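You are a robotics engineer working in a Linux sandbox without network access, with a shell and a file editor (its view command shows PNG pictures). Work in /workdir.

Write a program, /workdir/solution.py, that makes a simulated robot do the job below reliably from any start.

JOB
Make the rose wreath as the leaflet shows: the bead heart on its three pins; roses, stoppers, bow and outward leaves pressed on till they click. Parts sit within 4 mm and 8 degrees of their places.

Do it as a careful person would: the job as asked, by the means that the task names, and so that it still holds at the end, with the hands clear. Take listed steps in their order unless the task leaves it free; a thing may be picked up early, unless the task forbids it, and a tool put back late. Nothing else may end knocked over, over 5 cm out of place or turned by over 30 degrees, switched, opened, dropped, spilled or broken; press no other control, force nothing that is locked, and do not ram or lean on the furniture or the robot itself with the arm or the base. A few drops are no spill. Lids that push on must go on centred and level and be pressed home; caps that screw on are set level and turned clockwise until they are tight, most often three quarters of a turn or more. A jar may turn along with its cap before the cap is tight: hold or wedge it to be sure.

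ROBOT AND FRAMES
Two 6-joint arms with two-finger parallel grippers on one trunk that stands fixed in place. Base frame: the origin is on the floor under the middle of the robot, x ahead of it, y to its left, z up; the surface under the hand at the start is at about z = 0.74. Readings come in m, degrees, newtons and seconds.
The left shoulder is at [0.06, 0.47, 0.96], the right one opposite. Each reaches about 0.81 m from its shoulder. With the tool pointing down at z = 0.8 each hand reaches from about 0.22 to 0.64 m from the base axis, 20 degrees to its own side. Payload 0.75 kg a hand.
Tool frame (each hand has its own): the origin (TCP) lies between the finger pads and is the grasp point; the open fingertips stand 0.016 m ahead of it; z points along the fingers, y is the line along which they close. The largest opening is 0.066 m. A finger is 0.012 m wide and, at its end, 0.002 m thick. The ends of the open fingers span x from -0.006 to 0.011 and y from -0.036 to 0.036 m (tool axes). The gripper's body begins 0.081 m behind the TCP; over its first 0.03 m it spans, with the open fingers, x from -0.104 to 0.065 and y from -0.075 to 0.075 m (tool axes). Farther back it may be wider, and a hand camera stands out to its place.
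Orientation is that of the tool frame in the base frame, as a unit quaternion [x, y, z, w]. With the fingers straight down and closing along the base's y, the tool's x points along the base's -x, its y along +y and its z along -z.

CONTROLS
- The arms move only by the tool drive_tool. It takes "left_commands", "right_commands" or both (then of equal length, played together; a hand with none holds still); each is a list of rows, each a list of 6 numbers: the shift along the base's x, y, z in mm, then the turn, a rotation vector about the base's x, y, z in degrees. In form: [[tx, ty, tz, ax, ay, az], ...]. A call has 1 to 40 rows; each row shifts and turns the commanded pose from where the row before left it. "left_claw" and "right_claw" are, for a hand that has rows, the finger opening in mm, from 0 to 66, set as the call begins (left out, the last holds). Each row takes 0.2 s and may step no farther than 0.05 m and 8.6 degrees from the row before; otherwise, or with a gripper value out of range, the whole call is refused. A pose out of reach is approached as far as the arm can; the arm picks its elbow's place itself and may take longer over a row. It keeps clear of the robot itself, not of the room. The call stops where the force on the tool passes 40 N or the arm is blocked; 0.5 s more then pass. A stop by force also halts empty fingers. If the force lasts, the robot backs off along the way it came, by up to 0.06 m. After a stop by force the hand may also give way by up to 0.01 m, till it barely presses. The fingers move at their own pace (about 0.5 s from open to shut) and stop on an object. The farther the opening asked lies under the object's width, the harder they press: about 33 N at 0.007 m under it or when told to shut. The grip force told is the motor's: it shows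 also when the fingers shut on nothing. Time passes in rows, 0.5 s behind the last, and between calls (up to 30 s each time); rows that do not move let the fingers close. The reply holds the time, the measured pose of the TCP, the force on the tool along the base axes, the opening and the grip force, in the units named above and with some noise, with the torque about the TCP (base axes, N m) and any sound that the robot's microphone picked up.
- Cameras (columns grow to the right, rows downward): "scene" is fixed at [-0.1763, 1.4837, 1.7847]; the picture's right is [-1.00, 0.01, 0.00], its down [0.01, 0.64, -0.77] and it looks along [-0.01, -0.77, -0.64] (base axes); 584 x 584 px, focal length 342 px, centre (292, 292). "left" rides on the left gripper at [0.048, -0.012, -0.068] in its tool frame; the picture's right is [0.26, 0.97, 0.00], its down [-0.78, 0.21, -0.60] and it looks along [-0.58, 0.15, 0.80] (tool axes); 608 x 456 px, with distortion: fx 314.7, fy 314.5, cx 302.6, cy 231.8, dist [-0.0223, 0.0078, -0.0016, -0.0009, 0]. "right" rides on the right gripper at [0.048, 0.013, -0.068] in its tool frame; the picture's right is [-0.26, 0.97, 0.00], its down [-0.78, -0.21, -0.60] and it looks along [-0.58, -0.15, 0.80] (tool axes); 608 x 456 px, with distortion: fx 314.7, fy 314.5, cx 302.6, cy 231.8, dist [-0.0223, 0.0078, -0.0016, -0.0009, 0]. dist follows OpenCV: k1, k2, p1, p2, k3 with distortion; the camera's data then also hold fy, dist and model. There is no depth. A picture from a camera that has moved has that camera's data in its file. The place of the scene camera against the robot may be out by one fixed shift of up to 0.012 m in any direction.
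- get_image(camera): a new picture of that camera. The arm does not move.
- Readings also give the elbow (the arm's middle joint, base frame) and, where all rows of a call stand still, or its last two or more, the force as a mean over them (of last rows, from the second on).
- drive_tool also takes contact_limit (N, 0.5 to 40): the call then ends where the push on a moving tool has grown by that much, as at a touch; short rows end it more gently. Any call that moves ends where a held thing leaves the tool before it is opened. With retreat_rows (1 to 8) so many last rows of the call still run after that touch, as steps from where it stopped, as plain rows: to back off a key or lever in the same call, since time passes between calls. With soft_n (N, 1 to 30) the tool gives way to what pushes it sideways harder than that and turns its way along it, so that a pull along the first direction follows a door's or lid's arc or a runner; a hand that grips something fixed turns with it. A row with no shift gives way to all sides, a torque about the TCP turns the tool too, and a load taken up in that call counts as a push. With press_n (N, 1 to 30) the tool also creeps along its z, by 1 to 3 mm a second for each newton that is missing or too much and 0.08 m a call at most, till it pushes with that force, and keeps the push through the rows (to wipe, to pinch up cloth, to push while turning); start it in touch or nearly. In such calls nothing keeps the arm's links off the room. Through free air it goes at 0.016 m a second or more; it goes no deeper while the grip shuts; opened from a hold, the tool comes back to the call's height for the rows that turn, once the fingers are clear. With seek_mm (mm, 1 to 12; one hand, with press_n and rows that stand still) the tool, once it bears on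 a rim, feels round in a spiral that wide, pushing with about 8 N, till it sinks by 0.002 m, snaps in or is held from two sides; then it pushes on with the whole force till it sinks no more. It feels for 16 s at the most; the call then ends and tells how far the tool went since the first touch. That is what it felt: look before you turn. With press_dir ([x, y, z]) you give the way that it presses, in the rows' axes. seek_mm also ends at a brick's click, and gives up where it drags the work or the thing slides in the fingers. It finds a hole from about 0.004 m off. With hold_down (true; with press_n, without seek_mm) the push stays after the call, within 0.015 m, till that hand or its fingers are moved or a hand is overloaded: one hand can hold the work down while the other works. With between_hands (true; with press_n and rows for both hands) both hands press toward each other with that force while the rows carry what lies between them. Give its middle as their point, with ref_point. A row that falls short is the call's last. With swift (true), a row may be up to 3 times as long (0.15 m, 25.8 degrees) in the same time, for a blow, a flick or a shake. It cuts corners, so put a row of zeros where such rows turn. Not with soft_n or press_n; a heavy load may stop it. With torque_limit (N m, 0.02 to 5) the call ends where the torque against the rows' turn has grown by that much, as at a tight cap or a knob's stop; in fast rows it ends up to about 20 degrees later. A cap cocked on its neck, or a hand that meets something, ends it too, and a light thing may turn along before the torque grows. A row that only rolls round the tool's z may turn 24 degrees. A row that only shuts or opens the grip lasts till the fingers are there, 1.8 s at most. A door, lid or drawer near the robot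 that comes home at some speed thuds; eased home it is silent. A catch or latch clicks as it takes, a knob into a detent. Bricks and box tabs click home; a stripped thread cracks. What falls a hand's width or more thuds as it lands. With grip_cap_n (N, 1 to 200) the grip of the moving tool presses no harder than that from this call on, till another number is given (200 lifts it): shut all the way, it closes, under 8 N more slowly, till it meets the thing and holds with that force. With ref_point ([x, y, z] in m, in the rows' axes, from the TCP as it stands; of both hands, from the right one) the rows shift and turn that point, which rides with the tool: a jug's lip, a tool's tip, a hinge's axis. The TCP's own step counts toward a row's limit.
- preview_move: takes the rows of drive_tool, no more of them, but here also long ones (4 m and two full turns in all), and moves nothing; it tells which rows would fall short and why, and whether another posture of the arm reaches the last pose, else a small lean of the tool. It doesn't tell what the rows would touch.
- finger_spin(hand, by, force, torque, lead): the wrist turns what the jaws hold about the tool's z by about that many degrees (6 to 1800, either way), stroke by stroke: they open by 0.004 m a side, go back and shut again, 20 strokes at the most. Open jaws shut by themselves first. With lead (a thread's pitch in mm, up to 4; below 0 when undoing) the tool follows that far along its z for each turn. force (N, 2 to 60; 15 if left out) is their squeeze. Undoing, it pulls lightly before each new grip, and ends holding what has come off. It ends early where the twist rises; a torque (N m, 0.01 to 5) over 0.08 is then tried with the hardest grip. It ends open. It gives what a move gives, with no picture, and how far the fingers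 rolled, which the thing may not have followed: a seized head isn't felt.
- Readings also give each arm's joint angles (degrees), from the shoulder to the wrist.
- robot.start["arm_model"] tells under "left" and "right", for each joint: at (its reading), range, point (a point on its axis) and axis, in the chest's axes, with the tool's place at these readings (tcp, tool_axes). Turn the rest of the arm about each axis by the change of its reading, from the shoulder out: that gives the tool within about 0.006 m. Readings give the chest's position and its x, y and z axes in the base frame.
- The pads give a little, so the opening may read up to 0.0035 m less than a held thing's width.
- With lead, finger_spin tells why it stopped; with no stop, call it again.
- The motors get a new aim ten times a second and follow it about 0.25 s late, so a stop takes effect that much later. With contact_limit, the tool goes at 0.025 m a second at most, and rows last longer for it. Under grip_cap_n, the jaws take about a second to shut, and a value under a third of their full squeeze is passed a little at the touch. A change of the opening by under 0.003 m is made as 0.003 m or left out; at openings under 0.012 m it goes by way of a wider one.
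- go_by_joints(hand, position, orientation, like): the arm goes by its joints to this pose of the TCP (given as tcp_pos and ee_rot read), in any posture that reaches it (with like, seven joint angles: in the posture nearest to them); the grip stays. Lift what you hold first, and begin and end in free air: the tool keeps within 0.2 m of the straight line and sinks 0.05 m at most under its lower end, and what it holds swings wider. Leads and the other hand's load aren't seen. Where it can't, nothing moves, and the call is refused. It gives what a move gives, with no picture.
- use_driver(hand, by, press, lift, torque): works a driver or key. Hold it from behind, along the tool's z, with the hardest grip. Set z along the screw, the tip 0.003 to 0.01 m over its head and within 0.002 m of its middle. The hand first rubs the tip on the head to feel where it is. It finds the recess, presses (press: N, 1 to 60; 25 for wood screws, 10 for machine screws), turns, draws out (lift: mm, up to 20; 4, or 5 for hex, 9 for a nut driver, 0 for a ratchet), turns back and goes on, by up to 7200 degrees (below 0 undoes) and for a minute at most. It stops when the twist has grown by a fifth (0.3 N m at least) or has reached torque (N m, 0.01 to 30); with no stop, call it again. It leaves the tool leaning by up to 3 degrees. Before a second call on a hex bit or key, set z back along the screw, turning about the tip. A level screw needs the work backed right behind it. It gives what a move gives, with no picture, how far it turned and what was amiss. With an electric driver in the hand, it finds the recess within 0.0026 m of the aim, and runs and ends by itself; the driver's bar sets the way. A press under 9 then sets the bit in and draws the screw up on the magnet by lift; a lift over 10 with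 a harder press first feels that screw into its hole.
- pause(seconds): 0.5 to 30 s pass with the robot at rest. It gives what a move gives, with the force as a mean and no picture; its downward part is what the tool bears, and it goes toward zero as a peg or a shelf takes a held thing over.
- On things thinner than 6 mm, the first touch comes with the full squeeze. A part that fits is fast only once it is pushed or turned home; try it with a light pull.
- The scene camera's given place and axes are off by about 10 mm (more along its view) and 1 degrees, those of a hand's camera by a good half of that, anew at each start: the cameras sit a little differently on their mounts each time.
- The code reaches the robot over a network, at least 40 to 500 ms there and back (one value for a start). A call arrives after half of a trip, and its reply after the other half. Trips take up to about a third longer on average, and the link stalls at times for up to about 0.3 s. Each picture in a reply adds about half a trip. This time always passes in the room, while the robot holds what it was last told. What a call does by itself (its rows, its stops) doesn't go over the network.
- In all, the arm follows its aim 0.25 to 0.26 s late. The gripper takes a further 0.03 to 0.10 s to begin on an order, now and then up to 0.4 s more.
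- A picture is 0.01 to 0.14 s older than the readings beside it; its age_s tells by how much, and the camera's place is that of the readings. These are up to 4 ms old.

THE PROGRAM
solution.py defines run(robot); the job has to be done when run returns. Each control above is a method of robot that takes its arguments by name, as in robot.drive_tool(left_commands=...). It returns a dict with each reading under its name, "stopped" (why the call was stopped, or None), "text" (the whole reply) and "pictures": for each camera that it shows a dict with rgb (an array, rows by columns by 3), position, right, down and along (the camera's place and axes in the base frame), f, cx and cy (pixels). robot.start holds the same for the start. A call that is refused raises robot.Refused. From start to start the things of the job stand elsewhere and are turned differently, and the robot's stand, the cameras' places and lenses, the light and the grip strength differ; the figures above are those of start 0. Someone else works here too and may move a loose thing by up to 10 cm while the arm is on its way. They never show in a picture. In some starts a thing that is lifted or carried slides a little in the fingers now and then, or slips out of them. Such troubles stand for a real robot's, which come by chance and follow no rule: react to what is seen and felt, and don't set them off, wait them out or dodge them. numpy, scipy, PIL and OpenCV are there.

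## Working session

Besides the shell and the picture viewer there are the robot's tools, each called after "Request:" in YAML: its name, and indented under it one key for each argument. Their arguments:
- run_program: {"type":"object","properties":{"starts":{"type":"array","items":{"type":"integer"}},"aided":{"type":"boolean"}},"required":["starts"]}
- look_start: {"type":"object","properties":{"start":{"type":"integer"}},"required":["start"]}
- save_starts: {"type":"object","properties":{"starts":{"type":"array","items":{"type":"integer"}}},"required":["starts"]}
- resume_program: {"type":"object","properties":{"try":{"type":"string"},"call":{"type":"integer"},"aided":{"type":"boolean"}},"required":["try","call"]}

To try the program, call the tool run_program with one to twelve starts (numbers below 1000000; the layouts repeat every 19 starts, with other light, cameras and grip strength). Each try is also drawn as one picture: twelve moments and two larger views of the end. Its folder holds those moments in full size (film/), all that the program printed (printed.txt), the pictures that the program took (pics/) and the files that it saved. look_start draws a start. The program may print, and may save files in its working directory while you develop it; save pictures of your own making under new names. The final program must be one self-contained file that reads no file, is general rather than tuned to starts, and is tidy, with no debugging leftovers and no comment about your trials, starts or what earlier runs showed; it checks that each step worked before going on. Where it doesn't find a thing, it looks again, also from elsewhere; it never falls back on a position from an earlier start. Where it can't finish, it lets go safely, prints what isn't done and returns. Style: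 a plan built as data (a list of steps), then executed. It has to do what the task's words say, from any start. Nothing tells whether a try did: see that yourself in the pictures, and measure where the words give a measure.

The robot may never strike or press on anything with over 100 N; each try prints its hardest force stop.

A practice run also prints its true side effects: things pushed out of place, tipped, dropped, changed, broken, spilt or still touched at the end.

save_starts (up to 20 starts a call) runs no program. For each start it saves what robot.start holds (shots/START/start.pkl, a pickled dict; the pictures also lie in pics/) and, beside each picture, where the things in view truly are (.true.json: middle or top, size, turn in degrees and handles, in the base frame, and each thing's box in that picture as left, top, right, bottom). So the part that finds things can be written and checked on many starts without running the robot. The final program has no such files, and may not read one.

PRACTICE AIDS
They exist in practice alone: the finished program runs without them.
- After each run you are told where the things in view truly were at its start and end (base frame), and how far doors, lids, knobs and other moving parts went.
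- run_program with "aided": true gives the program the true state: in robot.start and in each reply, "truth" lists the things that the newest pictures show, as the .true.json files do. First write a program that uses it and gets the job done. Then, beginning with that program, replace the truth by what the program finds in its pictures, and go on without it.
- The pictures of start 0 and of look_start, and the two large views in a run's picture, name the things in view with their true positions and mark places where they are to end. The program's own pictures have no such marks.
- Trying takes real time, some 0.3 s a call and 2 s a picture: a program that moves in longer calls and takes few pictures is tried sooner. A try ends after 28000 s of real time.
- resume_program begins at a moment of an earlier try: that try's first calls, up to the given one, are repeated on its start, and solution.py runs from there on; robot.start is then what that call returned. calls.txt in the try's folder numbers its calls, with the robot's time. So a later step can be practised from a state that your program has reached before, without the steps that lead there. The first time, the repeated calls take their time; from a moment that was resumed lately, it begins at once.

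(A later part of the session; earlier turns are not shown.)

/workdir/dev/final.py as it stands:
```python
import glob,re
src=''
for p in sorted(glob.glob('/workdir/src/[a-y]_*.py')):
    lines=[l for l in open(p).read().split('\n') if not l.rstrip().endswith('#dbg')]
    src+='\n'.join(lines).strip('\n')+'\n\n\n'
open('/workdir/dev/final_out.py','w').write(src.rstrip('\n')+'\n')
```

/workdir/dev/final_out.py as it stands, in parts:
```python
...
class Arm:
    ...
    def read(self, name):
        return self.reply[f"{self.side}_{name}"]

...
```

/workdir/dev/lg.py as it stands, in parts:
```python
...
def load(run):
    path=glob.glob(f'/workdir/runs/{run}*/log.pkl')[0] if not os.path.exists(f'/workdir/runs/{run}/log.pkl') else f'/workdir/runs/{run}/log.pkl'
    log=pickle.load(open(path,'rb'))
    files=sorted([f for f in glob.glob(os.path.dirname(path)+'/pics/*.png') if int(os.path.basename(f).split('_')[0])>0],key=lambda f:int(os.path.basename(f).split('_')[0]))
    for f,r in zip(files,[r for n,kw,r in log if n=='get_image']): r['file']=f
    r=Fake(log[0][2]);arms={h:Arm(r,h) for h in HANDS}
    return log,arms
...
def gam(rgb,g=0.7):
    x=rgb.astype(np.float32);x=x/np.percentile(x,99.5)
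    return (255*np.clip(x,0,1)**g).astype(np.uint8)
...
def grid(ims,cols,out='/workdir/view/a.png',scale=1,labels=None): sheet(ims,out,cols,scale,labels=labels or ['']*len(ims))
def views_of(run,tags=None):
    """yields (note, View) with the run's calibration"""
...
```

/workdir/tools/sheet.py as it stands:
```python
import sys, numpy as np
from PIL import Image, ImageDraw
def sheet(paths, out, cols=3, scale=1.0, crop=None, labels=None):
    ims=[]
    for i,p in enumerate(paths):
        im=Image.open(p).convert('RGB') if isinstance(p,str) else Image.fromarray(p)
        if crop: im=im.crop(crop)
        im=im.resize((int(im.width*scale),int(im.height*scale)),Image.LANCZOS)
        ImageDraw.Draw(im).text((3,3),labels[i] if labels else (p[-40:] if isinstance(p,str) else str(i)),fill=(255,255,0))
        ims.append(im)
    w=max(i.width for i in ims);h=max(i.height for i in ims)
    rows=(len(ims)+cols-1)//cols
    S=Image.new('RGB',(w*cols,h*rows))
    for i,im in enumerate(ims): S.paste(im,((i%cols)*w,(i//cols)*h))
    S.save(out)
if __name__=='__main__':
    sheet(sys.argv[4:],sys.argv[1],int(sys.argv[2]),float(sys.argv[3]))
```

```bash
cd /workdir; grep -B4 -A3 "TROUBLE" runs/040_start2069/out.txt runs/040_start2014/out.txt runs/040_start2050/out.txt -h | cut -c1-170; cat > /tmp/c.py <<'E'
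import sys
sys.path.insert(0,'/workdir/dev')
from lg import *
run,a,b,side=sys.argv[1],int(sys.argv[2]),int(sys.argv[3]),sys.argv[4]
log,arms=load(run)
for n,kw,r in log:
    if r.get('n') and a<=r['n']<=b: print(r['n'],n,len(kw.get(side+'_commands',[])),np.round(np.sum(kw.get(side+'_commands',[[0]*6]),0)[:3],1),r[side+'_tcp_pos'],r[side+'_ft_force'],r[side+'_joint angles'][1:4:2],str(r['stopped'])[:70])
E
python3 /tmp/c.py 040_start2069 93 99 left; python3 /tmp/c.py 040_start2014 714 721 left
```

```text
leaf sprig [140.7, 97.9] left from [593.98, 193.08] cost 1.94 lean 8.0 via None call 90
   inspect [-0.27, -0.25] 0.94 105
   at [-0.72, -0.72, -4.39] 0.6 
leaf sprig: the fingers did not get down to the leaf sprig
TROUBLE the fingers did not get down to the leaf sprig call 99 [(None, '', 0.034, [0.593, 0.191, 0.758])]
   form [-0.1, 0.03] -0.26 q 0.89 731
   strays leaf sprig [(np.float32(0.276), [594.0, 194.0]), (np.float32(0.242), [576.0, 158.0]), (np.float32(0.234), [612.0, 156.0]), (np.float32(0.0), [352.0, -534.0]), (
survey {'red rose': [[306, -238], [640, -360]], 'cream rose': [[630, -216], [316, -368], [406, -322]], 'pink rose': [[552, -342], [516, -180], [252, -156], [484, -264], [
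--
     press 8 [-1.27, -2.49, -0.04] rot [-0.2, 0.3, -0.0] F [1.2, 3.1, 9.3] snap
pink rose [-19.0, -28.0] left from [262.0, -136.0] cost 1.93 lean 22.0 via None call 226
   inspect [4.31, -3.76] 0.12 142
pink rose: the pink rose is no longer where it was
TROUBLE the pink rose is no longer where it was call 230 [(None, 'snap', 0.0594, [0.26, -0.109, 0.815])]
   form [-0.68, -1.84] 0.18 q 0.91 650
survey {'red rose': [], 'cream rose': [], 'pink rose': [[606, -162], [452, -96], [310, -156], [448, -246], [348, -220], [576, -90]], 'bead heart': [[367, 517]], 'leaf spr
pink rose [-19.0, -28.0] left from [310.0, -156.0] cost 3.24 lean 27.0 via None call 259
--
leaf sprig [39.3, -150.1] left from [266.27, 435.62] cost 1.0 lean 0.0 via None call 713
   inspect [-0.17, -0.68] 0.94 158
   at [-0.15, -0.0, 37.18] 0.6 
leaf sprig: the fingers did not get down to the leaf sprig
TROUBLE the fingers did not get down to the leaf sprig call 721 [(None, 'snap', 0.0338, [0.264, 0.434, 0.799])]
   form [-0.87, -0.28] -0.24 q 0.9 586
   strays leaf sprig [(np.float32(0.283), [266.0, 434.0]), (np.float32(0.242), [298.0, 462.0]), (np.float32(0.241), [304.0, 428.0]), (np.float32(0.0), [356.0, -546.0]), (
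survey {'red rose': [], 'cream rose': [], 'pink rose': [], 'bead heart': [], 'leaf sprig': [[266, 435, '?']], 'bow': [[279, 32]], 'stopper': []} [0.66, 0.17] 718
--
leaf sprig [39.3, 150.1] left from [232.41, 293.13] cost 1.14 lean 0.0 via None call 171
   inspect [-0.16, 1.35] 0.91 114
   at [-1.0, 1.29, -0.66] 1 
leaf sprig: the fingers did not close on the leaf sprig
TROUBLE the fingers did not close on the leaf sprig call 179 [(None, 'snap', 0.0, [0.229, 0.295, 0.761])]
   form [0.42, -0.99] -0.23 q 0.9 638
survey {'red rose': [[306, -236], [640, -360]], 'cream rose': [[314, -366], [630, -214], [406, -324]], 'pink rose': [[552, -342], [252, -156], [514, -180], [482, -262], [
leaf sprig [39.3, 150.1] left from [247.28, 221.76] cost 0.06 lean 0.0 via None call 208
93 drive_tool 1 [0. 0. 0.] [0.5929, 0.2002, 0.8167] [-6.9, 3.5, 0.6] [58.9, 40.6] None
714 drive_tool 19 [-176.4  127.2  -34.9] [0.2584, 0.4382, 0.8188] [0.3, -0.9, 1.4] [-4.3, 149.0] None
715 drive_tool 1 [0. 0. 0.] [0.2582, 0.4383, 0.8187] [0.6, 0.6, 1.2] [-4.3, 149.0] NoneTraceback (most recent call last):
  File "/tmp/c.py", line 7, in <module>
    if r.get('n') and a<=r['n']<=b: print(r['n'],n,len(kw.get(side+'_commands',[])),np.round(np.sum(kw.get(side+'_commands',[[0]*6]),0)[:3],1),r[side+'_tcp_pos'],r[side+'_ft_force'],r[side+'_joint angles'][1:4:2],str(r['stopped'])[:70])
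                                                                                                                                               ~^^^^^^^^^^^^^^^^^
KeyError: 'left_tcp_pos'
Traceback (most recent call last):
  File "/tmp/c.py", line 7, in <module>
    if r.get('n') and a<=r['n']<=b: print(r['n'],n,len(kw.get(side+'_commands',[])),np.round(np.sum(kw.get(side+'_commands',[[0]*6]),0)[:3],1),r[side+'_tcp_pos'],r[side+'_ft_force'],r[side+'_joint angles'][1:4:2],str(r['stopped'])[:70])
                                                                                                                                               ~^^^^^^^^^^^^^^^^^
KeyError: 'left_tcp_pos'
```

```bash
cd /workdir; sed -i "s/if r.get('n') and a<=/if n=='drive_tool' and a<=/" /tmp/c.py; python3 /tmp/c.py 040_start2069 93 101 left; python3 /tmp/c.py 040_start2014 714 724 left; python3 - <<'E'
import sys
sys.path.insert(0,'/workdir/dev')
from lg import *
V,arms,form=views_of('040_start2014');S=[v for v in V if 700<v.n<770];print([(v.n,v.arm.side) for v in S])
S=[v for v in S if v.n in(716,) or v.n>755][:3];grid([gam(v.raw) for v in S],3,scale=0.75,labels=[str(v.n) for v in S])
E
```

```text
93 drive_tool 1 [0. 0. 0.] [0.5929, 0.2002, 0.8167] [-6.9, 3.5, 0.6] [58.9, 40.6] None
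95 drive_tool 6 [  2.6  -6.1 -39.4] [0.5951, 0.1951, 0.7802] [-2.3, 1.4, 1.4] [62.7, 40.2] None
96 drive_tool 6 [  0.4  -1.2 -18.8] [0.5956, 0.1944, 0.7591] [-5.3, 1.9, 1.3] [65.0, 39.5] None
97 drive_tool 3 [ 3.7 -2.  14.4] [0.5976, 0.1927, 0.7664] [-3.9, 2.1, -0.3] [65.2, 37.8] None
98 drive_tool 4 [ -5.    2.3 -16.1] [0.5942, 0.1937, 0.7569] [-7.7, 4.2, 1.9] [66.1, 37.7] None
99 drive_tool 3 [ 6.9  2.3 15.8] [0.5951, 0.1931, 0.757] [8.7, -3.9, -2.1] [65.9, 38.1] None
100 drive_tool 2 [ -5.4  -1.3 -13.1] [0.5951, 0.1933, 0.7568] [6.1, -3.1, 4.3] [65.3, 39.3] None
101 drive_tool 3 [0. 0. 0.] [0.5954, 0.1932, 0.757] [0.0, 0.2, 0.1] [65.3, 39.4] None
714 drive_tool 19 [-176.4  127.2  -34.9] [0.2584, 0.4382, 0.8188] [0.3, -0.9, 1.4] [-4.3, 149.0] None
715 drive_tool 1 [0. 0. 0.] [0.2582, 0.4383, 0.8187] [0.6, 0.6, 1.2] [-4.3, 149.0] None
717 drive_tool 6 [ -1.3  -2.6 -41.4] [0.2578, 0.4372, 0.7976] [0.8, 0.3, 1.4] [0.6, 150.3] None
718 drive_tool 10 [ -0.4  -0.5 -36. ] [0.2576, 0.4372, 0.7974] [0.3, 0.9, 1.2] [0.6, 150.4] None
719 drive_tool 10 [ -0.8  -0.1 -21.5] [0.2575, 0.4372, 0.7966] [0.3, 0.5, 1.8] [0.7, 150.6] None
720 drive_tool 10 [ -0.8  -0.1 -21.1] [0.2573, 0.4374, 0.7977] [0.4, -0.3, 1.6] [0.3, 150.6] None
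721 drive_tool 10 [ -0.7  -0.4 -21.7] [0.2577, 0.4374, 0.798] [0.8, -0.4, 1.8] [0.1, 150.9] None
722 drive_tool 2 [ 5.4  0.5 39.5] [0.2539, 0.4386, 0.8346] [-1.4, 0.8, -3.0] [-9.5, 150.0] None
723 drive_tool 3 [0. 0. 0.] [0.2544, 0.4384, 0.8349] [-1.8, 1.1, -2.1] [-9.5, 149.9] None
724 drive_tool 7 [ 3.5  2.  58.7] [0.258, 0.4386, 0.8902] [-0.7, -0.3, -2.6] [-19.7, 144.8] None
[(701, 'left'), (713, 'left'), (716, 'left'), (729, 'right'), (732, 'right'), (735, 'right'), (738, 'right'), (742, 'left'), (745, 'left'), (748, 'left'), (751, 'left'), (754, 'left'), (757, 'left'), (760, 'left'), (763, 'left'), (769, 'left')]
```

View /workdir/view/a.png

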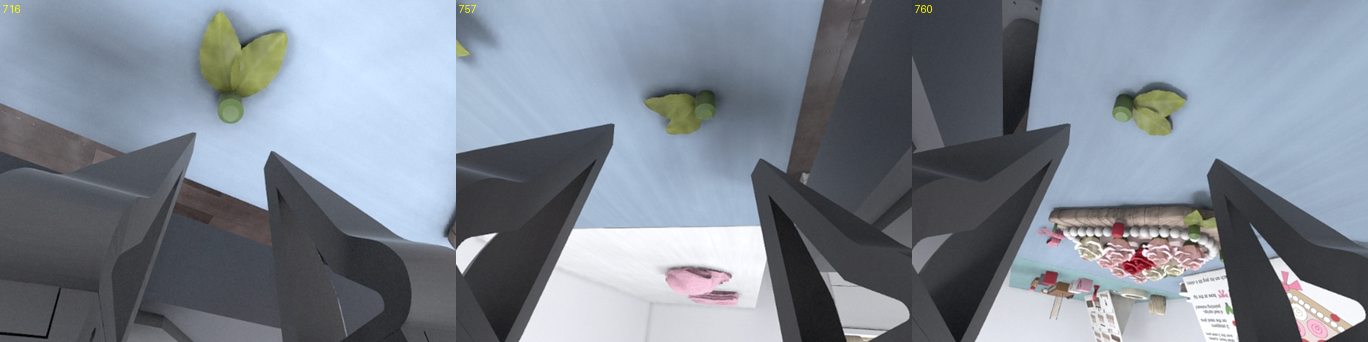

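```bash
cd /workdir; python3 dev/final.py; cp dev/final_out.py solution.py; rm -rf /tmp/src_041; cp -r src /tmp/src_041; awk 'length>120{print FNR": "length}' solution.py; diff /tmp/final_037.py solution.py; python3 - <<'E'
import ast,re,collections,builtins
s=open('/workdir/solution.py').read();t=ast.parse(s)
names=collections.Counter(re.findall(r'[A-Za-z_]\w*',s));defs=set()
for n in ast.walk(t):
    if isinstance(n,(ast.FunctionDef,ast.ClassDef,ast.ExceptHandler)) and n.name: defs.add(n.name)
    if isinstance(n,ast.Name) and isinstance(n.ctx,ast.Store): defs.add(n.id)
    if isinstance(n,ast.Attribute) and isinstance(n.ctx,ast.Store): defs.add(n.attr)
    if isinstance(n,ast.arg): defs.add(n.arg)
    if isinstance(n,ast.alias): defs.add(n.asname or n.name)
print('used once:',[d for d in defs if names[d]<2])
print('undefined:',[n.id for n in ast.walk(t) if isinstance(n,ast.Name) and n.id not in defs and not hasattr(builtins,n.id)])
print(re.findall(r'\bopen\(|truth|dbg|pickle|imwrite|\bnote\(|\bsay\(',s))
E
md5sum solution.py
```

```text
1274a1275
> SPRIG_ROOM = 0.075
1394,1398d1394
<     def clear_deck(self):
<         """Draw the part out from under the deck, so that it can be lifted."""
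<         if self.under_deck(self.pose):
<             self.arm.glide(shifted(self.arm.pose, (self.under_deck(self.pose) + 0.003, 0, 0.01)), 0.005)
< 
1552c1548
<         held.clear_deck()
---
>         self.draw_out(held)
1554a1551,1566
>     def draw_out(self, held):
>         """Draw a part out from under the deck or the wreath's leaves, so that it catches on nothing as it is lifted."""
>         arm, points = held.arm, np.vstack(held.pieces)
>         if held.under_deck(held.pose):
>             arm.glide(shifted(arm.pose, (held.under_deck(held.pose) + 0.003, 0, 0.01)), 0.005)
>         leaves = [post for part in self.placed if part.kind == "leaf sprig"
>                   for post in posts_at(part.grasp.posts, self.place_of(part))]
>         if Obstacles(leaves, None).clearance(raised(held.pose, 0.01), points) < 0.025:
>             obstacles, shifts = self.obstacles(held.part), box(range(-32, 33, 8), range(-32, 33, 8), (6,))
>             tools = np.array([shifted(arm.pose, shift) for shift in shifts])
>             room = np.minimum(obstacles.clearance(tools @ held.grip, points),
>                               obstacles.clearance(tools, hand_points(arm.side, held.part.grasp.width)))
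>             barred = (arm.margin(tools) < rad(1)) | [held.under_deck(tool @ held.grip) > 0 for tool in tools]
>             arm.glide(tools[(norm(shifts, axis=1) - 5 * np.minimum(room, 0.014) + barred).argmin()], 0.005)
>             arm.glide(raised(arm.pose, 0.045), 0.012)
> 
1643c1655
<             self.take(arm, part, take).clear_deck()
---
>             self.draw_out(self.take(arm, part, take))
1716a1729,1748
>     def pull_form(self):
>         """Slide the form out from the robot's deck, by a rose or a stopper that lies in line with its middle."""
>         back, moves = (home_for(self.form) - self.form)[:3, 3], []
>         for part in [part for part in self.placed if is_round(part.kind)]:
>             part.pose, obstacles = self.place_of(part), self.obstacles(part)
>             lever = (part.pose - self.form)[1, 3]
>             for arm in self.arms:
>                 costs, tools = self.efforts(arm, part.kind, [part.pose], part.grasp.opening, obstacles, 36)
>                 costs[arm.margin(frame(pos=back) @ tools) < rad(3)] = np.inf
>                 moves.append(Move(costs.min() + (lever / 0.015) ** 2, arm, part, tools[0, costs.argmin()], None))
>         cost, arm, part, tool, _ = min(moves, key=lambda move: move.cost)
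>         if not np.isfinite(cost):
>             raise Trouble("the form stands too near the robot, and no hand can pull it out")
>         self.travel(arm, hover(tool), claw=part.grasp.opening)
>         self.take(arm, part, tool)
>         self.held, self.stale = None, True
>         arm.glide(shifted(arm.pose, 1.1 * back), 0.005, rest=3)
>         self.form = shifted(self.form, back)
>         self.let_go(arm, part.grasp.width + SPARE_OPENING)
> 
1831a1864,1869
>         if step.kind == "leaf sprig":  # first take any that would come to lie under this one's leaves
>             leaves = Part(step.kind, self.form @ step.slot).middle
>             loose = [part for part in loose if norm((part.middle - leaves)[:2]) < SPRIG_ROOM] or loose
>         if step.kind == "bow" and (self.form @ step.slot)[0, 3] < DECK_EDGE + 0.03:
>             self.pull_form()
>             return
used once: ['run']
undefined: []
[]
6b12fbf3878cb09ec52db25ba61e2e4c  solution.py
```

Request:
run_program:
  starts: [119,120,121,122,123,124,125,126,127,128,129,131]

```text
start 119: the program ran to its end; ended at 1396 s after 835 calls; force stops 0; side effects: none; picture: runs/041_start119/film.png
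truly, at the start (base frame, m): pegged heart form middle [0.392, 0.07, 0.762], turned -90.0 degrees; leaf sprig middle [0.243, 0.331, 0.75], turned -92.0 degrees; leaf sprig middle [0.253, 0.176, 0.75], turned -113.0 degrees; leaf sprig middle [0.561, 0.541, 0.75], turned -53.0 degrees; leaf sprig middle [0.562, 0.356, 0.75], turned 14.0 degrees; eyelet bead heart middle [0.354, 0.424, 0.747], turned -87.0 degrees; cream silk rose middle [0.349, -0.191, 0.76], turned -107.0 degrees; cream silk rose middle [0.256, -0.156, 0.76], turned -40.0 degrees; cream silk rose middle [0.355, -0.398, 0.76], turned -125.0 degrees; pink silk rose middle [0.465, -0.151, 0.76], turned 86.0 degrees; red silk rose middle [0.254, -0.337, 0.76], turned 104.0 degrees; red silk rose middle [0.439, -0.271, 0.76], turned -30.0 degrees; pink silk rose middle [0.596, -0.338, 0.76], turned -10.0 degrees; pink silk rose middle [0.548, -0.228, 0.76], turned -4.0 degrees; pink silk rose middle [0.351, -0.285, 0.76], turned -38.0 degrees; pink silk rose middle [0.462, -0.37, 0.76], turned -171.0 degrees
truly, at the end (base frame, m): pegged heart form middle [0.388, 0.076, 0.762], turned -90.0 degrees; leaf sprig middle [0.413, 0.245, 0.774], turned 12.0 degrees; leaf sprig middle [0.417, -0.093, 0.774], turned 169.0 degrees; leaf sprig middle [0.538, -0.027, 0.774], turned -112.0 degrees; eyelet bead heart middle [0.391, 0.076, 0.771], turned -90.0 degrees; cream silk rose middle [0.461, 0.112, 0.784], turned -68.0 degrees; cream silk rose middle [0.318, 0.076, 0.784], turned 141.0 degrees; pink silk rose middle [0.36, 0.104, 0.784], turned 90.0 degrees; red silk rose middle [0.409, 0.103, 0.784], turned -150.0 degrees; pink silk rose middle [0.457, 0.167, 0.784], turned 29.0 degrees; pink silk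 rose middle [0.406, 0.156, 0.784], turned -77.0 degrees; pink silk rose middle [0.36, 0.048, 0.784], turned 170.0 degrees; red stopper middle [0.333, -0.009, 0.777], turned 129.0 degrees; pink bow middle [0.236, 0.076, 0.774], turned -91.0 degrees; red letter block middle [0.336, -0.54, 0.761], turned -76.0 degrees; pink letter block middle [0.466, -0.53, 0.761], turned -108.0 degrees
pink rose: the pink rose is no longer where it was
pink rose: the pink rose is no longer where it was
The wreath is finished.

start 120: the program ran to its end; ended at 1370 s after 857 calls; force stops 0; side effects: none; picture: runs/041_start120/film.png
truly, at the start (base frame, m): pegged heart form middle [0.392, 0.07, 0.762], turned -90.0 degrees; leaf sprig middle [0.251, 0.328, 0.75], turned -87.0 degrees; leaf sprig middle [0.294, 0.219, 0.75], turned -63.0 degrees; leaf sprig middle [0.548, 0.531, 0.75], turned -16.0 degrees; leaf sprig middle [0.598, 0.251, 0.75], turned 164.0 degrees; eyelet bead heart middle [0.37, 0.408, 0.747], turned -90.0 degrees; cream silk rose middle [0.345, -0.26, 0.76], turned 1.0 degrees; cream silk rose middle [0.482, -0.231, 0.76], turned 5.0 degrees; cream silk rose middle [0.565, -0.254, 0.76], turned -30.0 degrees; pink silk rose middle [0.399, -0.35, 0.76], turned 106.0 degrees; red silk rose middle [0.307, -0.324, 0.76], turned 176.0 degrees; red silk rose middle [0.594, -0.166, 0.76], turned 5.0 degrees; pink silk rose middle [0.308, -0.152, 0.76], turned -91.0 degrees; pink silk rose middle [0.646, -0.324, 0.76], turned 62.0 degrees; pink silk rose middle [0.397, -0.172, 0.76], turned -59.0 degrees; pink silk rose middle [0.501, -0.355, 0.76], turned 57.0 degrees
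truly, at the end (base frame, m): pegged heart form middle [0.385, 0.074, 0.762], turned -89.0 degrees; leaf sprig middle [0.407, 0.243, 0.774], turned 13.0 degrees; leaf sprig middle [0.532, 0.183, 0.774], turned -66.0 degrees; eyelet bead heart middle [0.387, 0.074, 0.771], turned -89.0 degrees; cream silk rose middle [0.314, 0.073, 0.784], turned 170.0 degrees; cream silk rose middle [0.457, 0.039, 0.784], turned 0.0 degrees; cream silk rose middle [0.457, 0.111, 0.784], turned -74.0 degrees; pink silk rose middle [0.454, -0.016, 0.784], turned -74.0 degrees; pink silk rose middle [0.452, 0.166, 0.784], turned 120.0 degrees; red silk rose middle [0.405, 0.047, 0.784], turned 45.0 degrees; red silk rose middle [0.405, 0.101, 0.784], turned 31.0 degrees; pink silk rose middle [0.401, 0.154, 0.784], turned 82.0 degrees; pink silk rose middle [0.356, 0.102, 0.784], turned 95.0 degrees; pink silk rose middle [0.356, 0.046, 0.784], turned -85.0 degrees; pink silk rose middle [0.403, -0.006, 0.784], turned 106.0 degrees; red stopper middle [0.328, 0.158, 0.777], turned -143.0 degrees
bead heart: the bead heart tips in the fingers
stopper: the fingers did not close on the stopper
The wreath is finished.

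start 121: the program ran to its end; ended at 1670 s after 835 calls; force stops 0; side effects: none; picture: runs/041_start121/film.png
truly, at the start (base frame, m): pegged heart form middle [0.392, 0.07, 0.762], turned -90.0 degrees; leaf sprig middle [0.27, 0.332, 0.75], turned -83.0 degrees; leaf sprig middle [0.267, 0.223, 0.75], turned -122.0 degrees; leaf sprig middle [0.608, 0.237, 0.75], turned 142.0 degrees; leaf sprig middle [0.559, 0.525, 0.75], turned 44.0 degrees; eyelet bead heart middle [0.361, 0.414, 0.747], turned -91.0 degrees; cream silk rose middle [0.346, -0.242, 0.76], turned -98.0 degrees; cream silk rose middle [0.566, -0.163, 0.76], turned -22.0 degrees; cream silk rose middle [0.379, -0.344, 0.76], turned 152.0 degrees; pink silk rose middle [0.25, -0.27, 0.76], turned 29.0 degrees; pink silk rose middle [0.62, -0.245, 0.76], turned -106.0 degrees; red silk rose middle [0.515, -0.329, 0.76], turned 97.0 degrees; red silk rose middle [0.458, -0.228, 0.76], turned 172.0 degrees; pink silk rose middle [0.297, -0.161, 0.76], turned -34.0 degrees; pink silk rose middle [0.538, -0.262, 0.76], turned -168.0 degrees; pink silk rose middle [0.23, -0.37, 0.76], turned 90.0 degrees
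truly, at the end (base frame, m): pegged heart form middle [0.389, 0.072, 0.762], turned -89.0 degrees; leaf sprig middle [0.412, 0.241, 0.774], turned 13.0 degrees; leaf sprig middle [0.419, -0.097, 0.774], turned 169.0 degrees; leaf sprig middle [0.54, -0.031, 0.774], turned -114.0 degrees; leaf sprig middle [0.537, 0.18, 0.774], turned -67.0 degrees; eyelet bead heart middle [0.39, 0.073, 0.771], turned -89.0 degrees; cream silk rose middle [0.461, 0.109, 0.784], turned 179.0 degrees; cream silk rose middle [0.462, 0.037, 0.784], turned -30.0 degrees; cream silk rose middle [0.319, 0.071, 0.784], turned 50.0 degrees; pink silk rose middle [0.406, 0.152, 0.784], turned 126.0 degrees; pink silk rose middle [0.458, -0.018, 0.784], turned -105.0 degrees; red silk rose middle [0.41, 0.045, 0.784], turned 136.0 degrees; red silk rose middle [0.409, 0.099, 0.784], turned -9.0 degrees; pink silk rose middle [0.407, -0.008, 0.784], turned -31.0 degrees; pink silk rose middle [0.361, 0.044, 0.784], turned 167.0 degrees; pink silk rose middle [0.457, 0.164, 0.784], turned -80.0 degrees
pink rose: the pink rose is no longer where it was
The wreath is finished.

start 122: the program ran to its end; ended at 1434 s after 758 calls; force stops 0; side effects: none; picture: runs/041_start122/film.png
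truly, at the start (base frame, m): pegged heart form middle [0.392, 0.07, 0.762], turned -90.0 degrees; leaf sprig middle [0.248, 0.315, 0.75], turned -99.0 degrees; leaf sprig middle [0.284, 0.184, 0.75], turned -96.0 degrees; leaf sprig middle [0.53, 0.524, 0.75], turned 87.0 degrees; leaf sprig middle [0.541, 0.395, 0.75], turned 154.0 degrees; eyelet bead heart middle [0.359, 0.421, 0.747], turned -91.0 degrees; cream silk rose middle [0.359, -0.233, 0.76], turned 15.0 degrees; cream silk rose middle [0.489, -0.276, 0.76], turned -3.0 degrees; cream silk rose middle [0.349, -0.165, 0.76], turned -85.0 degrees; pink silk rose middle [0.596, -0.058, 0.76], turned -75.0 degrees; pink silk rose middle [0.285, -0.348, 0.76], turned -128.0 degrees; red silk rose middle [0.487, -0.183, 0.76], turned 65.0 degrees; red silk rose middle [0.596, -0.365, 0.76], turned -97.0 degrees; pink silk rose middle [0.555, -0.282, 0.76], turned -80.0 degrees; pink silk rose middle [0.603, -0.146, 0.76], turned -164.0 degrees; pink silk rose middle [0.357, -0.335, 0.76], turned 172.0 degrees
truly, at the end (base frame, m): pegged heart form middle [0.389, 0.075, 0.762], turned -88.0 degrees; leaf sprig middle [0.422, -0.094, 0.774], turned 170.0 degrees; leaf sprig middle [0.534, 0.186, 0.774], turned -65.0 degrees; leaf sprig middle [0.542, -0.025, 0.774], turned -112.0 degrees; eyelet bead heart middle [0.39, 0.076, 0.771], turned -88.0 degrees; cream silk rose middle [0.318, 0.073, 0.784], turned 40.0 degrees; cream silk rose middle [0.46, 0.113, 0.784], turned -74.0 degrees; cream silk rose middle [0.462, 0.041, 0.784], turned 27.0 degrees; pink silk rose middle [0.454, 0.168, 0.784], turned 141.0 degrees; pink silk rose middle [0.404, 0.155, 0.784], turned -38.0 degrees; red silk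 rose middle [0.41, 0.048, 0.784], turned 86.0 degrees; red silk rose middle [0.408, 0.102, 0.784], turned -50.0 degrees; pink silk rose middle [0.361, 0.046, 0.784], turned -84.0 degrees; pink silk rose middle [0.46, -0.014, 0.784], turned -67.0 degrees; pink silk rose middle [0.409, -0.005, 0.784], turned -20.0 degrees; pink silk rose middle [0.359, 0.102, 0.784], turned 36.0 degrees
The wreath is finished.

start 123: the program ran to its end; ended at 1642 s after 811 calls; force stops 0; side effects: none; picture: runs/041_start123/film.png
truly, at the start (base frame, m): pegged heart form middle [0.392, 0.07, 0.762], turned -90.0 degrees; leaf sprig middle [0.297, 0.294, 0.75], turned -82.0 degrees; leaf sprig middle [0.27, 0.158, 0.75], turned -80.0 degrees; leaf sprig middle [0.603, 0.535, 0.75], turned 24.0 degrees; leaf sprig middle [0.565, 0.427, 0.75], turned -44.0 degrees; eyelet bead heart middle [0.357, 0.423, 0.747], turned -85.0 degrees; cream silk rose middle [0.342, -0.219, 0.76], turned -80.0 degrees; cream silk rose middle [0.269, -0.174, 0.76], turned 48.0 degrees; cream silk rose middle [0.542, -0.344, 0.76], turned -52.0 degrees; pink silk rose middle [0.378, -0.406, 0.76], turned 24.0 degrees; pink silk rose middle [0.637, -0.204, 0.76], turned -133.0 degrees; red silk rose middle [0.248, -0.382, 0.76], turned -45.0 degrees; red silk rose middle [0.555, -0.242, 0.76], turned 90.0 degrees; pink silk rose middle [0.364, -0.145, 0.76], turned -65.0 degrees; pink silk rose middle [0.591, -0.093, 0.76], turned -101.0 degrees; pink silk rose middle [0.339, -0.299, 0.76], turned 74.0 degrees
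truly, at the end (base frame, m): pegged heart form middle [0.391, 0.072, 0.762], turned -91.0 degrees; leaf sprig middle [0.416, -0.099, 0.774], turned 167.0 degrees; leaf sprig middle [0.539, -0.035, 0.774], turned -114.0 degrees; leaf sprig middle [0.541, 0.176, 0.774], turned -69.0 degrees; eyelet bead heart middle [0.392, 0.072, 0.771], turned -91.0 degrees; cream silk rose middle [0.32, 0.073, 0.784], turned -64.0 degrees; cream silk rose middle [0.464, 0.106, 0.784], turned 104.0 degrees; cream silk rose middle [0.463, 0.034, 0.784], turned -56.0 degrees; pink silk rose middle [0.461, 0.161, 0.784], turned 16.0 degrees; pink silk rose middle [0.41, 0.151, 0.784], turned 74.0 degrees; red silk rose middle [0.411, 0.044, 0.784], turned -150.0 degrees; red silk rose middle [0.412, 0.098, 0.784], turned 119.0 degrees; pink silk rose middle [0.362, 0.044, 0.784], turned -112.0 degrees; pink silk rose middle [0.458, -0.021, 0.784], turned -17.0 degrees; pink silk rose middle [0.407, -0.009, 0.784], turned 95.0 degrees; pink silk rose middle [0.363, 0.1, 0.784], turned -21.0 degrees
pink rose: the pink rose has moved in the fingers
The wreath is finished.

start 124: the program ran to its end; ended at 1229 s after 697 calls; force stops 0; side effects: none; picture: runs/041_start124/film.png
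truly, at the start (base frame, m): pegged heart form middle [0.392, 0.07, 0.762], turned -90.0 degrees; leaf sprig middle [0.272, 0.334, 0.75], turned -80.0 degrees; leaf sprig middle [0.32, 0.212, 0.75], turned -115.0 degrees; leaf sprig middle [0.577, 0.523, 0.75], turned -166.0 degrees; leaf sprig middle [0.576, 0.303, 0.75], turned -76.0 degrees; eyelet bead heart middle [0.37, 0.408, 0.747], turned -90.0 degrees; cream silk rose middle [0.5, -0.229, 0.76], turned -27.0 degrees; cream silk rose middle [0.632, -0.36, 0.76], turned 4.0 degrees; pink silk rose middle [0.425, -0.147, 0.76], turned 102.0 degrees; red silk rose middle [0.404, -0.24, 0.76], turned -127.0 degrees; pink silk rose middle [0.341, -0.155, 0.76], turned -121.0 degrees; pink silk rose middle [0.505, -0.324, 0.76], turned 10.0 degrees; pink silk rose middle [0.343, -0.335, 0.76], turned 33.0 degrees; pink silk rose middle [0.421, -0.315, 0.76], turned 20.0 degrees; red stopper middle [0.447, 0.446, 0.75], turned -123.0 degrees; red stopper middle [0.58, 0.139, 0.75], turned -66.0 degrees
truly, at the end (base frame, m): pegged heart form middle [0.39, 0.075, 0.762], turned -90.0 degrees; leaf sprig middle [0.419, -0.095, 0.774], turned 170.0 degrees; leaf sprig middle [0.414, 0.244, 0.774], turned 11.0 degrees; leaf sprig middle [0.538, 0.182, 0.774], turned -68.0 degrees; leaf sprig middle [0.54, -0.029, 0.774], turned -113.0 degrees; eyelet bead heart middle [0.392, 0.075, 0.771], turned -90.0 degrees; cream silk rose middle [0.319, 0.074, 0.784], turned 5.0 degrees; cream silk rose middle [0.462, 0.111, 0.784], turned 36.0 degrees; cream silk rose middle [0.463, 0.039, 0.784], turned 10.0 degrees; pink silk rose middle [0.458, 0.166, 0.784], turned 49.0 degrees; pink silk rose middle [0.362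, 0.046, 0.784], turned 65.0 degrees; red silk rose middle [0.411, 0.048, 0.784], turned 25.0 degrees; red silk rose middle [0.41, 0.102, 0.784], turned 101.0 degrees; pink silk rose middle [0.407, 0.155, 0.784], turned 172.0 degrees; pink silk rose middle [0.361, 0.102, 0.784], turned 34.0 degrees; pink silk rose middle [0.459, -0.016, 0.784], turned -21.0 degrees
The wreath is finished.

start 125: the program ran to its end; ended at 1617 s after 879 calls; force stops 0; side effects: none; picture: runs/041_start125/film.png
truly, at the start (base frame, m): pegged heart form middle [0.392, 0.07, 0.762], turned -90.0 degrees; leaf sprig middle [0.247, 0.297, 0.75], turned -79.0 degrees; leaf sprig middle [0.257, 0.196, 0.75], turned -81.0 degrees; leaf sprig middle [0.645, 0.536, 0.75], turned 41.0 degrees; leaf sprig middle [0.61, 0.313, 0.75], turned -59.0 degrees; eyelet bead heart middle [0.353, 0.426, 0.747], turned -87.0 degrees; cream silk rose middle [0.347, -0.262, 0.76], turned -67.0 degrees; cream silk rose middle [0.255, -0.156, 0.76], turned -53.0 degrees; cream silk rose middle [0.617, -0.257, 0.76], turned -25.0 degrees; pink silk rose middle [0.243, -0.235, 0.76], turned 4.0 degrees; pink silk rose middle [0.536, -0.154, 0.76], turned -159.0 degrees; red silk rose middle [0.267, -0.309, 0.76], turned -124.0 degrees; red silk rose middle [0.536, -0.247, 0.76], turned 87.0 degrees; pink silk rose middle [0.358, -0.169, 0.76], turned -118.0 degrees; pink silk rose middle [0.436, -0.24, 0.76], turned -15.0 degrees; pink silk rose middle [0.258, -0.389, 0.76], turned -107.0 degrees
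truly, at the end (base frame, m): pegged heart form middle [0.392, 0.072, 0.762], turned -90.0 degrees; leaf sprig middle [0.416, 0.241, 0.774], turned 12.0 degrees; leaf sprig middle [0.42, -0.098, 0.774], turned 170.0 degrees; eyelet bead heart middle [0.393, 0.072, 0.771], turned -90.0 degrees; cream silk rose middle [0.321, 0.072, 0.784], turned -169.0 degrees; red silk rose middle [0.412, 0.045, 0.784], turned 40.0 degrees; red silk rose middle [0.412, 0.099, 0.784], turned 121.0 degrees; pink silk rose middle [0.363, 0.1, 0.784], turned -80.0 degrees; pink silk rose middle [0.363, 0.044, 0.784], turned -15.0 degrees; pink bow middle [0.239, 0.072, 0.774], turned -89.0 degrees; red letter block middle [0.336, -0.54, 0.761], turned -76.0 degrees; pink letter block middle [0.466, -0.53, 0.761], turned -108.0 degrees; grey letter block middle [0.326, -0.64, 0.761], turned -83.0 degrees; white letter block middle [0.456, -0.635, 0.761], turned -100.0 degrees; heart topper middle [0.541, -0.62, 0.768], turned -70.0 degrees
red rose: the fingers did not close on the red rose
red rose: the red rose is no longer where it was
The wreath is finished.

start 126: the program ran to its end; ended at 1178 s after 731 calls; force stops 0; side effects: none; picture: runs/041_start126/film.png
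truly, at the start (base frame, m): pegged heart form middle [0.392, 0.07, 0.762], turned -90.0 degrees; leaf sprig middle [0.247, 0.3, 0.75], turned -92.0 degrees; leaf sprig middle [0.302, 0.191, 0.75], turned -79.0 degrees; leaf sprig middle [0.571, 0.543, 0.75], turned -134.0 degrees; leaf sprig middle [0.559, 0.333, 0.75], turned -82.0 degrees; eyelet bead heart middle [0.351, 0.428, 0.747], turned -95.0 degrees; cream silk rose middle [0.401, -0.253, 0.76], turned -145.0 degrees; cream silk rose middle [0.239, -0.368, 0.76], turned 55.0 degrees; cream silk rose middle [0.613, -0.294, 0.76], turned -57.0 degrees; pink silk rose middle [0.32, -0.235, 0.76], turned 59.0 degrees; pink silk rose middle [0.431, -0.174, 0.76], turned 97.0 degrees; red silk rose middle [0.24, -0.241, 0.76], turned -81.0 degrees; red silk rose middle [0.59, -0.125, 0.76], turned 20.0 degrees; pink silk rose middle [0.282, -0.152, 0.76], turned 122.0 degrees; pink silk rose middle [0.502, -0.268, 0.76], turned 72.0 degrees; pink silk rose middle [0.445, -0.354, 0.76], turned 161.0 degrees
truly, at the end (base frame, m): pegged heart form middle [0.388, 0.068, 0.762], turned -90.0 degrees; leaf sprig middle [0.416, -0.101, 0.774], turned 169.0 degrees; leaf sprig middle [0.537, 0.175, 0.774], turned -68.0 degrees; leaf sprig middle [0.538, -0.036, 0.774], turned -114.0 degrees; eyelet bead heart middle [0.39, 0.07, 0.771], turned -90.0 degrees; cream silk rose middle [0.461, 0.104, 0.784], turned -40.0 degrees; cream silk rose middle [0.317, 0.068, 0.784], turned -81.0 degrees; cream silk rose middle [0.46, 0.032, 0.784], turned -51.0 degrees; pink silk rose middle [0.405, -0.012, 0.784], turned 75.0 degrees; pink silk rose middle [0.359, 0.04, 0.784], turned 81.0 degrees; red silk rose middle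 [0.408, 0.041, 0.784], turned 126.0 degrees; red silk rose middle [0.408, 0.095, 0.784], turned 45.0 degrees; pink silk rose middle [0.406, 0.148, 0.784], turned -49.0 degrees; pink silk rose middle [0.456, -0.023, 0.784], turned -130.0 degrees; pink silk rose middle [0.457, 0.159, 0.784], turned -73.0 degrees; pink silk rose middle [0.359, 0.096, 0.784], turned 50.0 degrees
The wreath is finished.

start 127: the program ran to its end; ended at 1157 s after 735 calls; force stops 0; side effects: none; picture: runs/041_start127/film.png
truly, at the start (base frame, m): pegged heart form middle [0.392, 0.07, 0.762], turned -90.0 degrees; leaf sprig middle [0.244, 0.347, 0.75], turned -91.0 degrees; leaf sprig middle [0.311, 0.195, 0.75], turned -67.0 degrees; leaf sprig middle [0.566, 0.501, 0.75], turned -46.0 degrees; leaf sprig middle [0.564, 0.368, 0.75], turned -58.0 degrees; eyelet bead heart middle [0.372, 0.432, 0.747], turned -89.0 degrees; cream silk rose middle [0.342, -0.293, 0.76], turned -55.0 degrees; cream silk rose middle [0.256, -0.155, 0.76], turned -52.0 degrees; cream silk rose middle [0.586, -0.281, 0.76], turned -38.0 degrees; pink silk rose middle [0.247, -0.33, 0.76], turned 77.0 degrees; pink silk rose middle [0.466, -0.313, 0.76], turned -14.0 degrees; red silk rose middle [0.243, -0.241, 0.76], turned -170.0 degrees; red silk rose middle [0.574, -0.193, 0.76], turned -142.0 degrees; pink silk rose middle [0.44, -0.154, 0.76], turned 86.0 degrees; pink silk rose middle [0.49, -0.229, 0.76], turned 5.0 degrees; pink silk rose middle [0.541, -0.375, 0.76], turned -142.0 degrees
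truly, at the end (base frame, m): pegged heart form middle [0.386, 0.069, 0.762], turned -90.0 degrees; leaf sprig middle [0.411, -0.101, 0.774], turned 161.0 degrees; leaf sprig middle [0.41, 0.237, 0.774], turned 13.0 degrees; leaf sprig middle [0.535, -0.035, 0.774], turned -111.0 degrees; leaf sprig middle [0.535, 0.175, 0.774], turned -67.0 degrees; eyelet bead heart middle [0.388, 0.068, 0.771], turned -90.0 degrees; cream silk rose middle [0.315, 0.069, 0.784], turned -171.0 degrees; cream silk rose middle [0.458, 0.104, 0.784], turned 30.0 degrees; pink silk rose middle [0.454, 0.159, 0.784], turned -71.0 degrees; pink silk rose middle [0.403, 0.148, 0.784], turned 55.0 degrees; red silk rose middle [0.406, 0.041, 0.784], turned 54.0 degrees; pink silk rose middle [0.357, 0.097, 0.784], turned 90.0 degrees; pink silk rose middle [0.357, 0.041, 0.784], turned -26.0 degrees; red stopper middle [0.33, -0.016, 0.777], turned -14.0 degrees; pink bow middle [0.233, 0.07, 0.774], turned -93.0 degrees; red letter block middle [0.336, -0.54, 0.761], turned -76.0 degrees
The wreath is finished.

start 128: the program ran to its end; ended at 1370 s after 840 calls; force stops 0; side effects: none; picture: runs/041_start128/film.png
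truly, at the start (base frame, m): pegged heart form middle [0.392, 0.07, 0.762], turned -90.0 degrees; leaf sprig middle [0.292, 0.295, 0.75], turned -80.0 degrees; leaf sprig middle [0.264, 0.139, 0.75], turned -94.0 degrees; leaf sprig middle [0.58, 0.514, 0.75], turned 7.0 degrees; leaf sprig middle [0.562, 0.417, 0.75], turned -132.0 degrees; eyelet bead heart middle [0.352, 0.434, 0.747], turned -90.0 degrees; cream silk rose middle [0.362, -0.23, 0.76], turned -85.0 degrees; cream silk rose middle [0.289, -0.153, 0.76], turned 123.0 degrees; cream silk rose middle [0.502, -0.291, 0.76], turned 39.0 degrees; pink silk rose middle [0.264, -0.232, 0.76], turned 66.0 degrees; pink silk rose middle [0.427, -0.151, 0.76], turned -32.0 degrees; red silk rose middle [0.271, -0.351, 0.76], turned -165.0 degrees; red silk rose middle [0.361, -0.305, 0.76], turned 53.0 degrees; pink silk rose middle [0.609, -0.299, 0.76], turned 84.0 degrees; pink silk rose middle [0.521, -0.197, 0.76], turned -166.0 degrees; pink silk rose middle [0.603, -0.209, 0.76], turned 106.0 degrees
truly, at the end (base frame, m): pegged heart form middle [0.39, 0.071, 0.762], turned -89.0 degrees; leaf sprig middle [0.413, 0.24, 0.774], turned 11.0 degrees; leaf sprig middle [0.421, -0.099, 0.774], turned 170.0 degrees; leaf sprig middle [0.542, -0.031, 0.774], turned -112.0 degrees; eyelet bead heart middle [0.392, 0.071, 0.771], turned -89.0 degrees; cream silk rose middle [0.32, 0.07, 0.784], turned -60.0 degrees; pink silk rose middle [0.407, 0.151, 0.784], turned 20.0 degrees; pink silk rose middle [0.409, -0.009, 0.784], turned -24.0 degrees; pink silk rose middle [0.46, -0.02, 0.784], turned 162.0 degrees; pink bow middle [0.238, 0.069, 0.774], turned -91.0 degrees; red letter block middle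 [0.336, -0.54, 0.761], turned -76.0 degrees; pink letter block middle [0.466, -0.53, 0.761], turned -108.0 degrees; grey letter block middle [0.326, -0.64, 0.761], turned -83.0 degrees; white letter block middle [0.456, -0.635, 0.761], turned -100.0 degrees; heart topper middle [0.541, -0.62, 0.768], turned -70.0 degrees; masking tape middle [0.686, 0.42, 0.752], turned -90.0 degrees
pink rose: the pink rose is no longer where it was
pink rose: the pink rose is no longer where it was
The wreath is finished.

start 129: the program ran to its end; ended at 1431 s after 753 calls; force stops 0; side effects: none; picture: runs/041_start129/film.png
truly, at the start (base frame, m): pegged heart form middle [0.392, 0.07, 0.762], turned -90.0 degrees; leaf sprig middle [0.255, 0.321, 0.75], turned -58.0 degrees; leaf sprig middle [0.263, 0.19, 0.75], turned -76.0 degrees; leaf sprig middle [0.583, 0.549, 0.75], turned 12.0 degrees; leaf sprig middle [0.566, 0.433, 0.75], turned -50.0 degrees; eyelet bead heart middle [0.348, 0.432, 0.747], turned -88.0 degrees; cream silk rose middle [0.487, -0.151, 0.76], turned -52.0 degrees; cream silk rose middle [0.261, -0.155, 0.76], turned -43.0 degrees; cream silk rose middle [0.568, -0.38, 0.76], turned 156.0 degrees; pink silk rose middle [0.267, -0.239, 0.76], turned 66.0 degrees; pink silk rose middle [0.623, -0.266, 0.76], turned 145.0 degrees; red silk rose middle [0.347, -0.341, 0.76], turned 155.0 degrees; red silk rose middle [0.373, -0.243, 0.76], turned -170.0 degrees; pink silk rose middle [0.391, -0.17, 0.76], turned -88.0 degrees; pink silk rose middle [0.613, -0.174, 0.76], turned -103.0 degrees; pink silk rose middle [0.539, -0.23, 0.76], turned 173.0 degrees
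truly, at the end (base frame, m): pegged heart form middle [0.39, 0.066, 0.762], turned -91.0 degrees; leaf sprig middle [0.418, 0.234, 0.774], turned 11.0 degrees; leaf sprig middle [0.541, 0.17, 0.774], turned -68.0 degrees; eyelet bead heart middle [0.392, 0.066, 0.771], turned -91.0 degrees; cream silk rose middle [0.32, 0.067, 0.784], turned -151.0 degrees; pink silk rose middle [0.409, 0.145, 0.784], turned -66.0 degrees; pink silk rose middle [0.362, 0.094, 0.784], turned 168.0 degrees; pink silk rose middle [0.461, 0.155, 0.784], turned 18.0 degrees; pink silk rose middle [0.361, 0.038, 0.784], turned -81.0 degrees; pink bow middle [0.238, 0.068, 0.774], turned -90.0 degrees; red letter block middle [0.336, -0.54, 0.761], turned -76.0 degrees; pink letter block middle [0.466, -0.53, 0.761], turned -108.0 degrees; grey letter block middle [0.326, -0.64, 0.761], turned -83.0 degrees; white letter block middle [0.456, -0.635, 0.761], turned -100.0 degrees
The wreath is finished.

start 131: the program ran to its end; ended at 1665 s after 812 calls; force stops 0; side effects: none; picture: runs/041_start131/film.png
truly, at the start (base frame, m): pegged heart form middle [0.392, 0.07, 0.762], turned -90.0 degrees; leaf sprig middle [0.252, 0.306, 0.75], turned -65.0 degrees; leaf sprig middle [0.269, 0.201, 0.75], turned -103.0 degrees; leaf sprig middle [0.55, 0.437, 0.75], turned 133.0 degrees; leaf sprig middle [0.598, 0.177, 0.75], turned -179.0 degrees; eyelet bead heart middle [0.345, 0.431, 0.747], turned -93.0 degrees; cream silk rose middle [0.64, -0.212, 0.76], turned 121.0 degrees; cream silk rose middle [0.324, -0.364, 0.76], turned 114.0 degrees; cream silk rose middle [0.411, -0.317, 0.76], turned -89.0 degrees; pink silk rose middle [0.593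, -0.092, 0.76], turned -70.0 degrees; pink silk rose middle [0.257, -0.151, 0.76], turned 116.0 degrees; red silk rose middle [0.312, -0.235, 0.76], turned 3.0 degrees; red silk rose middle [0.647, -0.354, 0.76], turned -79.0 degrees; pink silk rose middle [0.421, -0.149, 0.76], turned -98.0 degrees; pink silk rose middle [0.49, -0.259, 0.76], turned -82.0 degrees; pink silk rose middle [0.56, -0.341, 0.76], turned 85.0 degrees
truly, at the end (base frame, m): pegged heart form middle [0.392, 0.069, 0.762], turned -93.0 degrees; leaf sprig middle [0.412, -0.102, 0.774], turned 166.0 degrees; leaf sprig middle [0.538, -0.041, 0.774], turned -112.0 degrees; eyelet bead heart middle [0.395, 0.068, 0.771], turned -93.0 degrees; cream silk rose middle [0.463, 0.029, 0.784], turned 117.0 degrees; cream silk rose middle [0.322, 0.072, 0.784], turned -71.0 degrees; cream silk rose middle [0.467, 0.101, 0.784], turned -18.0 degrees; pink silk rose middle [0.465, 0.157, 0.784], turned -5.0 degrees; pink silk rose middle [0.414, 0.148, 0.784], turned 168.0 degrees; red silk rose middle [0.412, 0.041, 0.784], turned 151.0 degrees; red silk rose middle [0.414, 0.095, 0.784], turned -38.0 degrees; pink silk rose middle [0.406, -0.012, 0.784], turned -79.0 degrees; pink silk rose middle [0.365, 0.098, 0.784], turned -59.0 degrees; pink silk rose middle [0.363, 0.042, 0.784], turned 82.0 degrees; pink silk rose middle [0.457, -0.025, 0.784], turned 133.0 degrees; red stopper middle [0.333, -0.013, 0.777], turned -33.0 degrees
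The wreath is finished.
```

Request:
save_starts:
  starts: [119,120,121,122,123,124,125,126,127,128,129,131]

```text
shots/119: start.pkl, pics/000_scene.true.json, pics/000_right.true.json, pics/000_left.true.json
shots/120: start.pkl, pics/000_scene.true.json, pics/000_right.true.json, pics/000_left.true.json
shots/121: start.pkl, pics/000_scene.true.json, pics/000_right.true.json, pics/000_left.true.json
shots/122: start.pkl, pics/000_scene.true.json, pics/000_right.true.json, pics/000_left.true.json
shots/123: start.pkl, pics/000_scene.true.json, pics/000_right.true.json, pics/000_left.true.json
shots/124: start.pkl, pics/000_scene.true.json, pics/000_right.true.json, pics/000_left.true.json
shots/125: start.pkl, pics/000_scene.true.json, pics/000_right.true.json, pics/000_left.true.json
shots/126: start.pkl, pics/000_scene.true.json, pics/000_right.true.json, pics/000_left.true.json
shots/127: start.pkl, pics/000_scene.true.json, pics/000_right.true.json, pics/000_left.true.json
shots/128: start.pkl, pics/000_scene.true.json, pics/000_right.true.json, pics/000_left.true.json
shots/129: start.pkl, pics/000_scene.true.json, pics/000_right.true.json, pics/000_left.true.json
shots/131: start.pkl, pics/000_scene.true.json, pics/000_right.true.json, pics/000_left.true.json
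```

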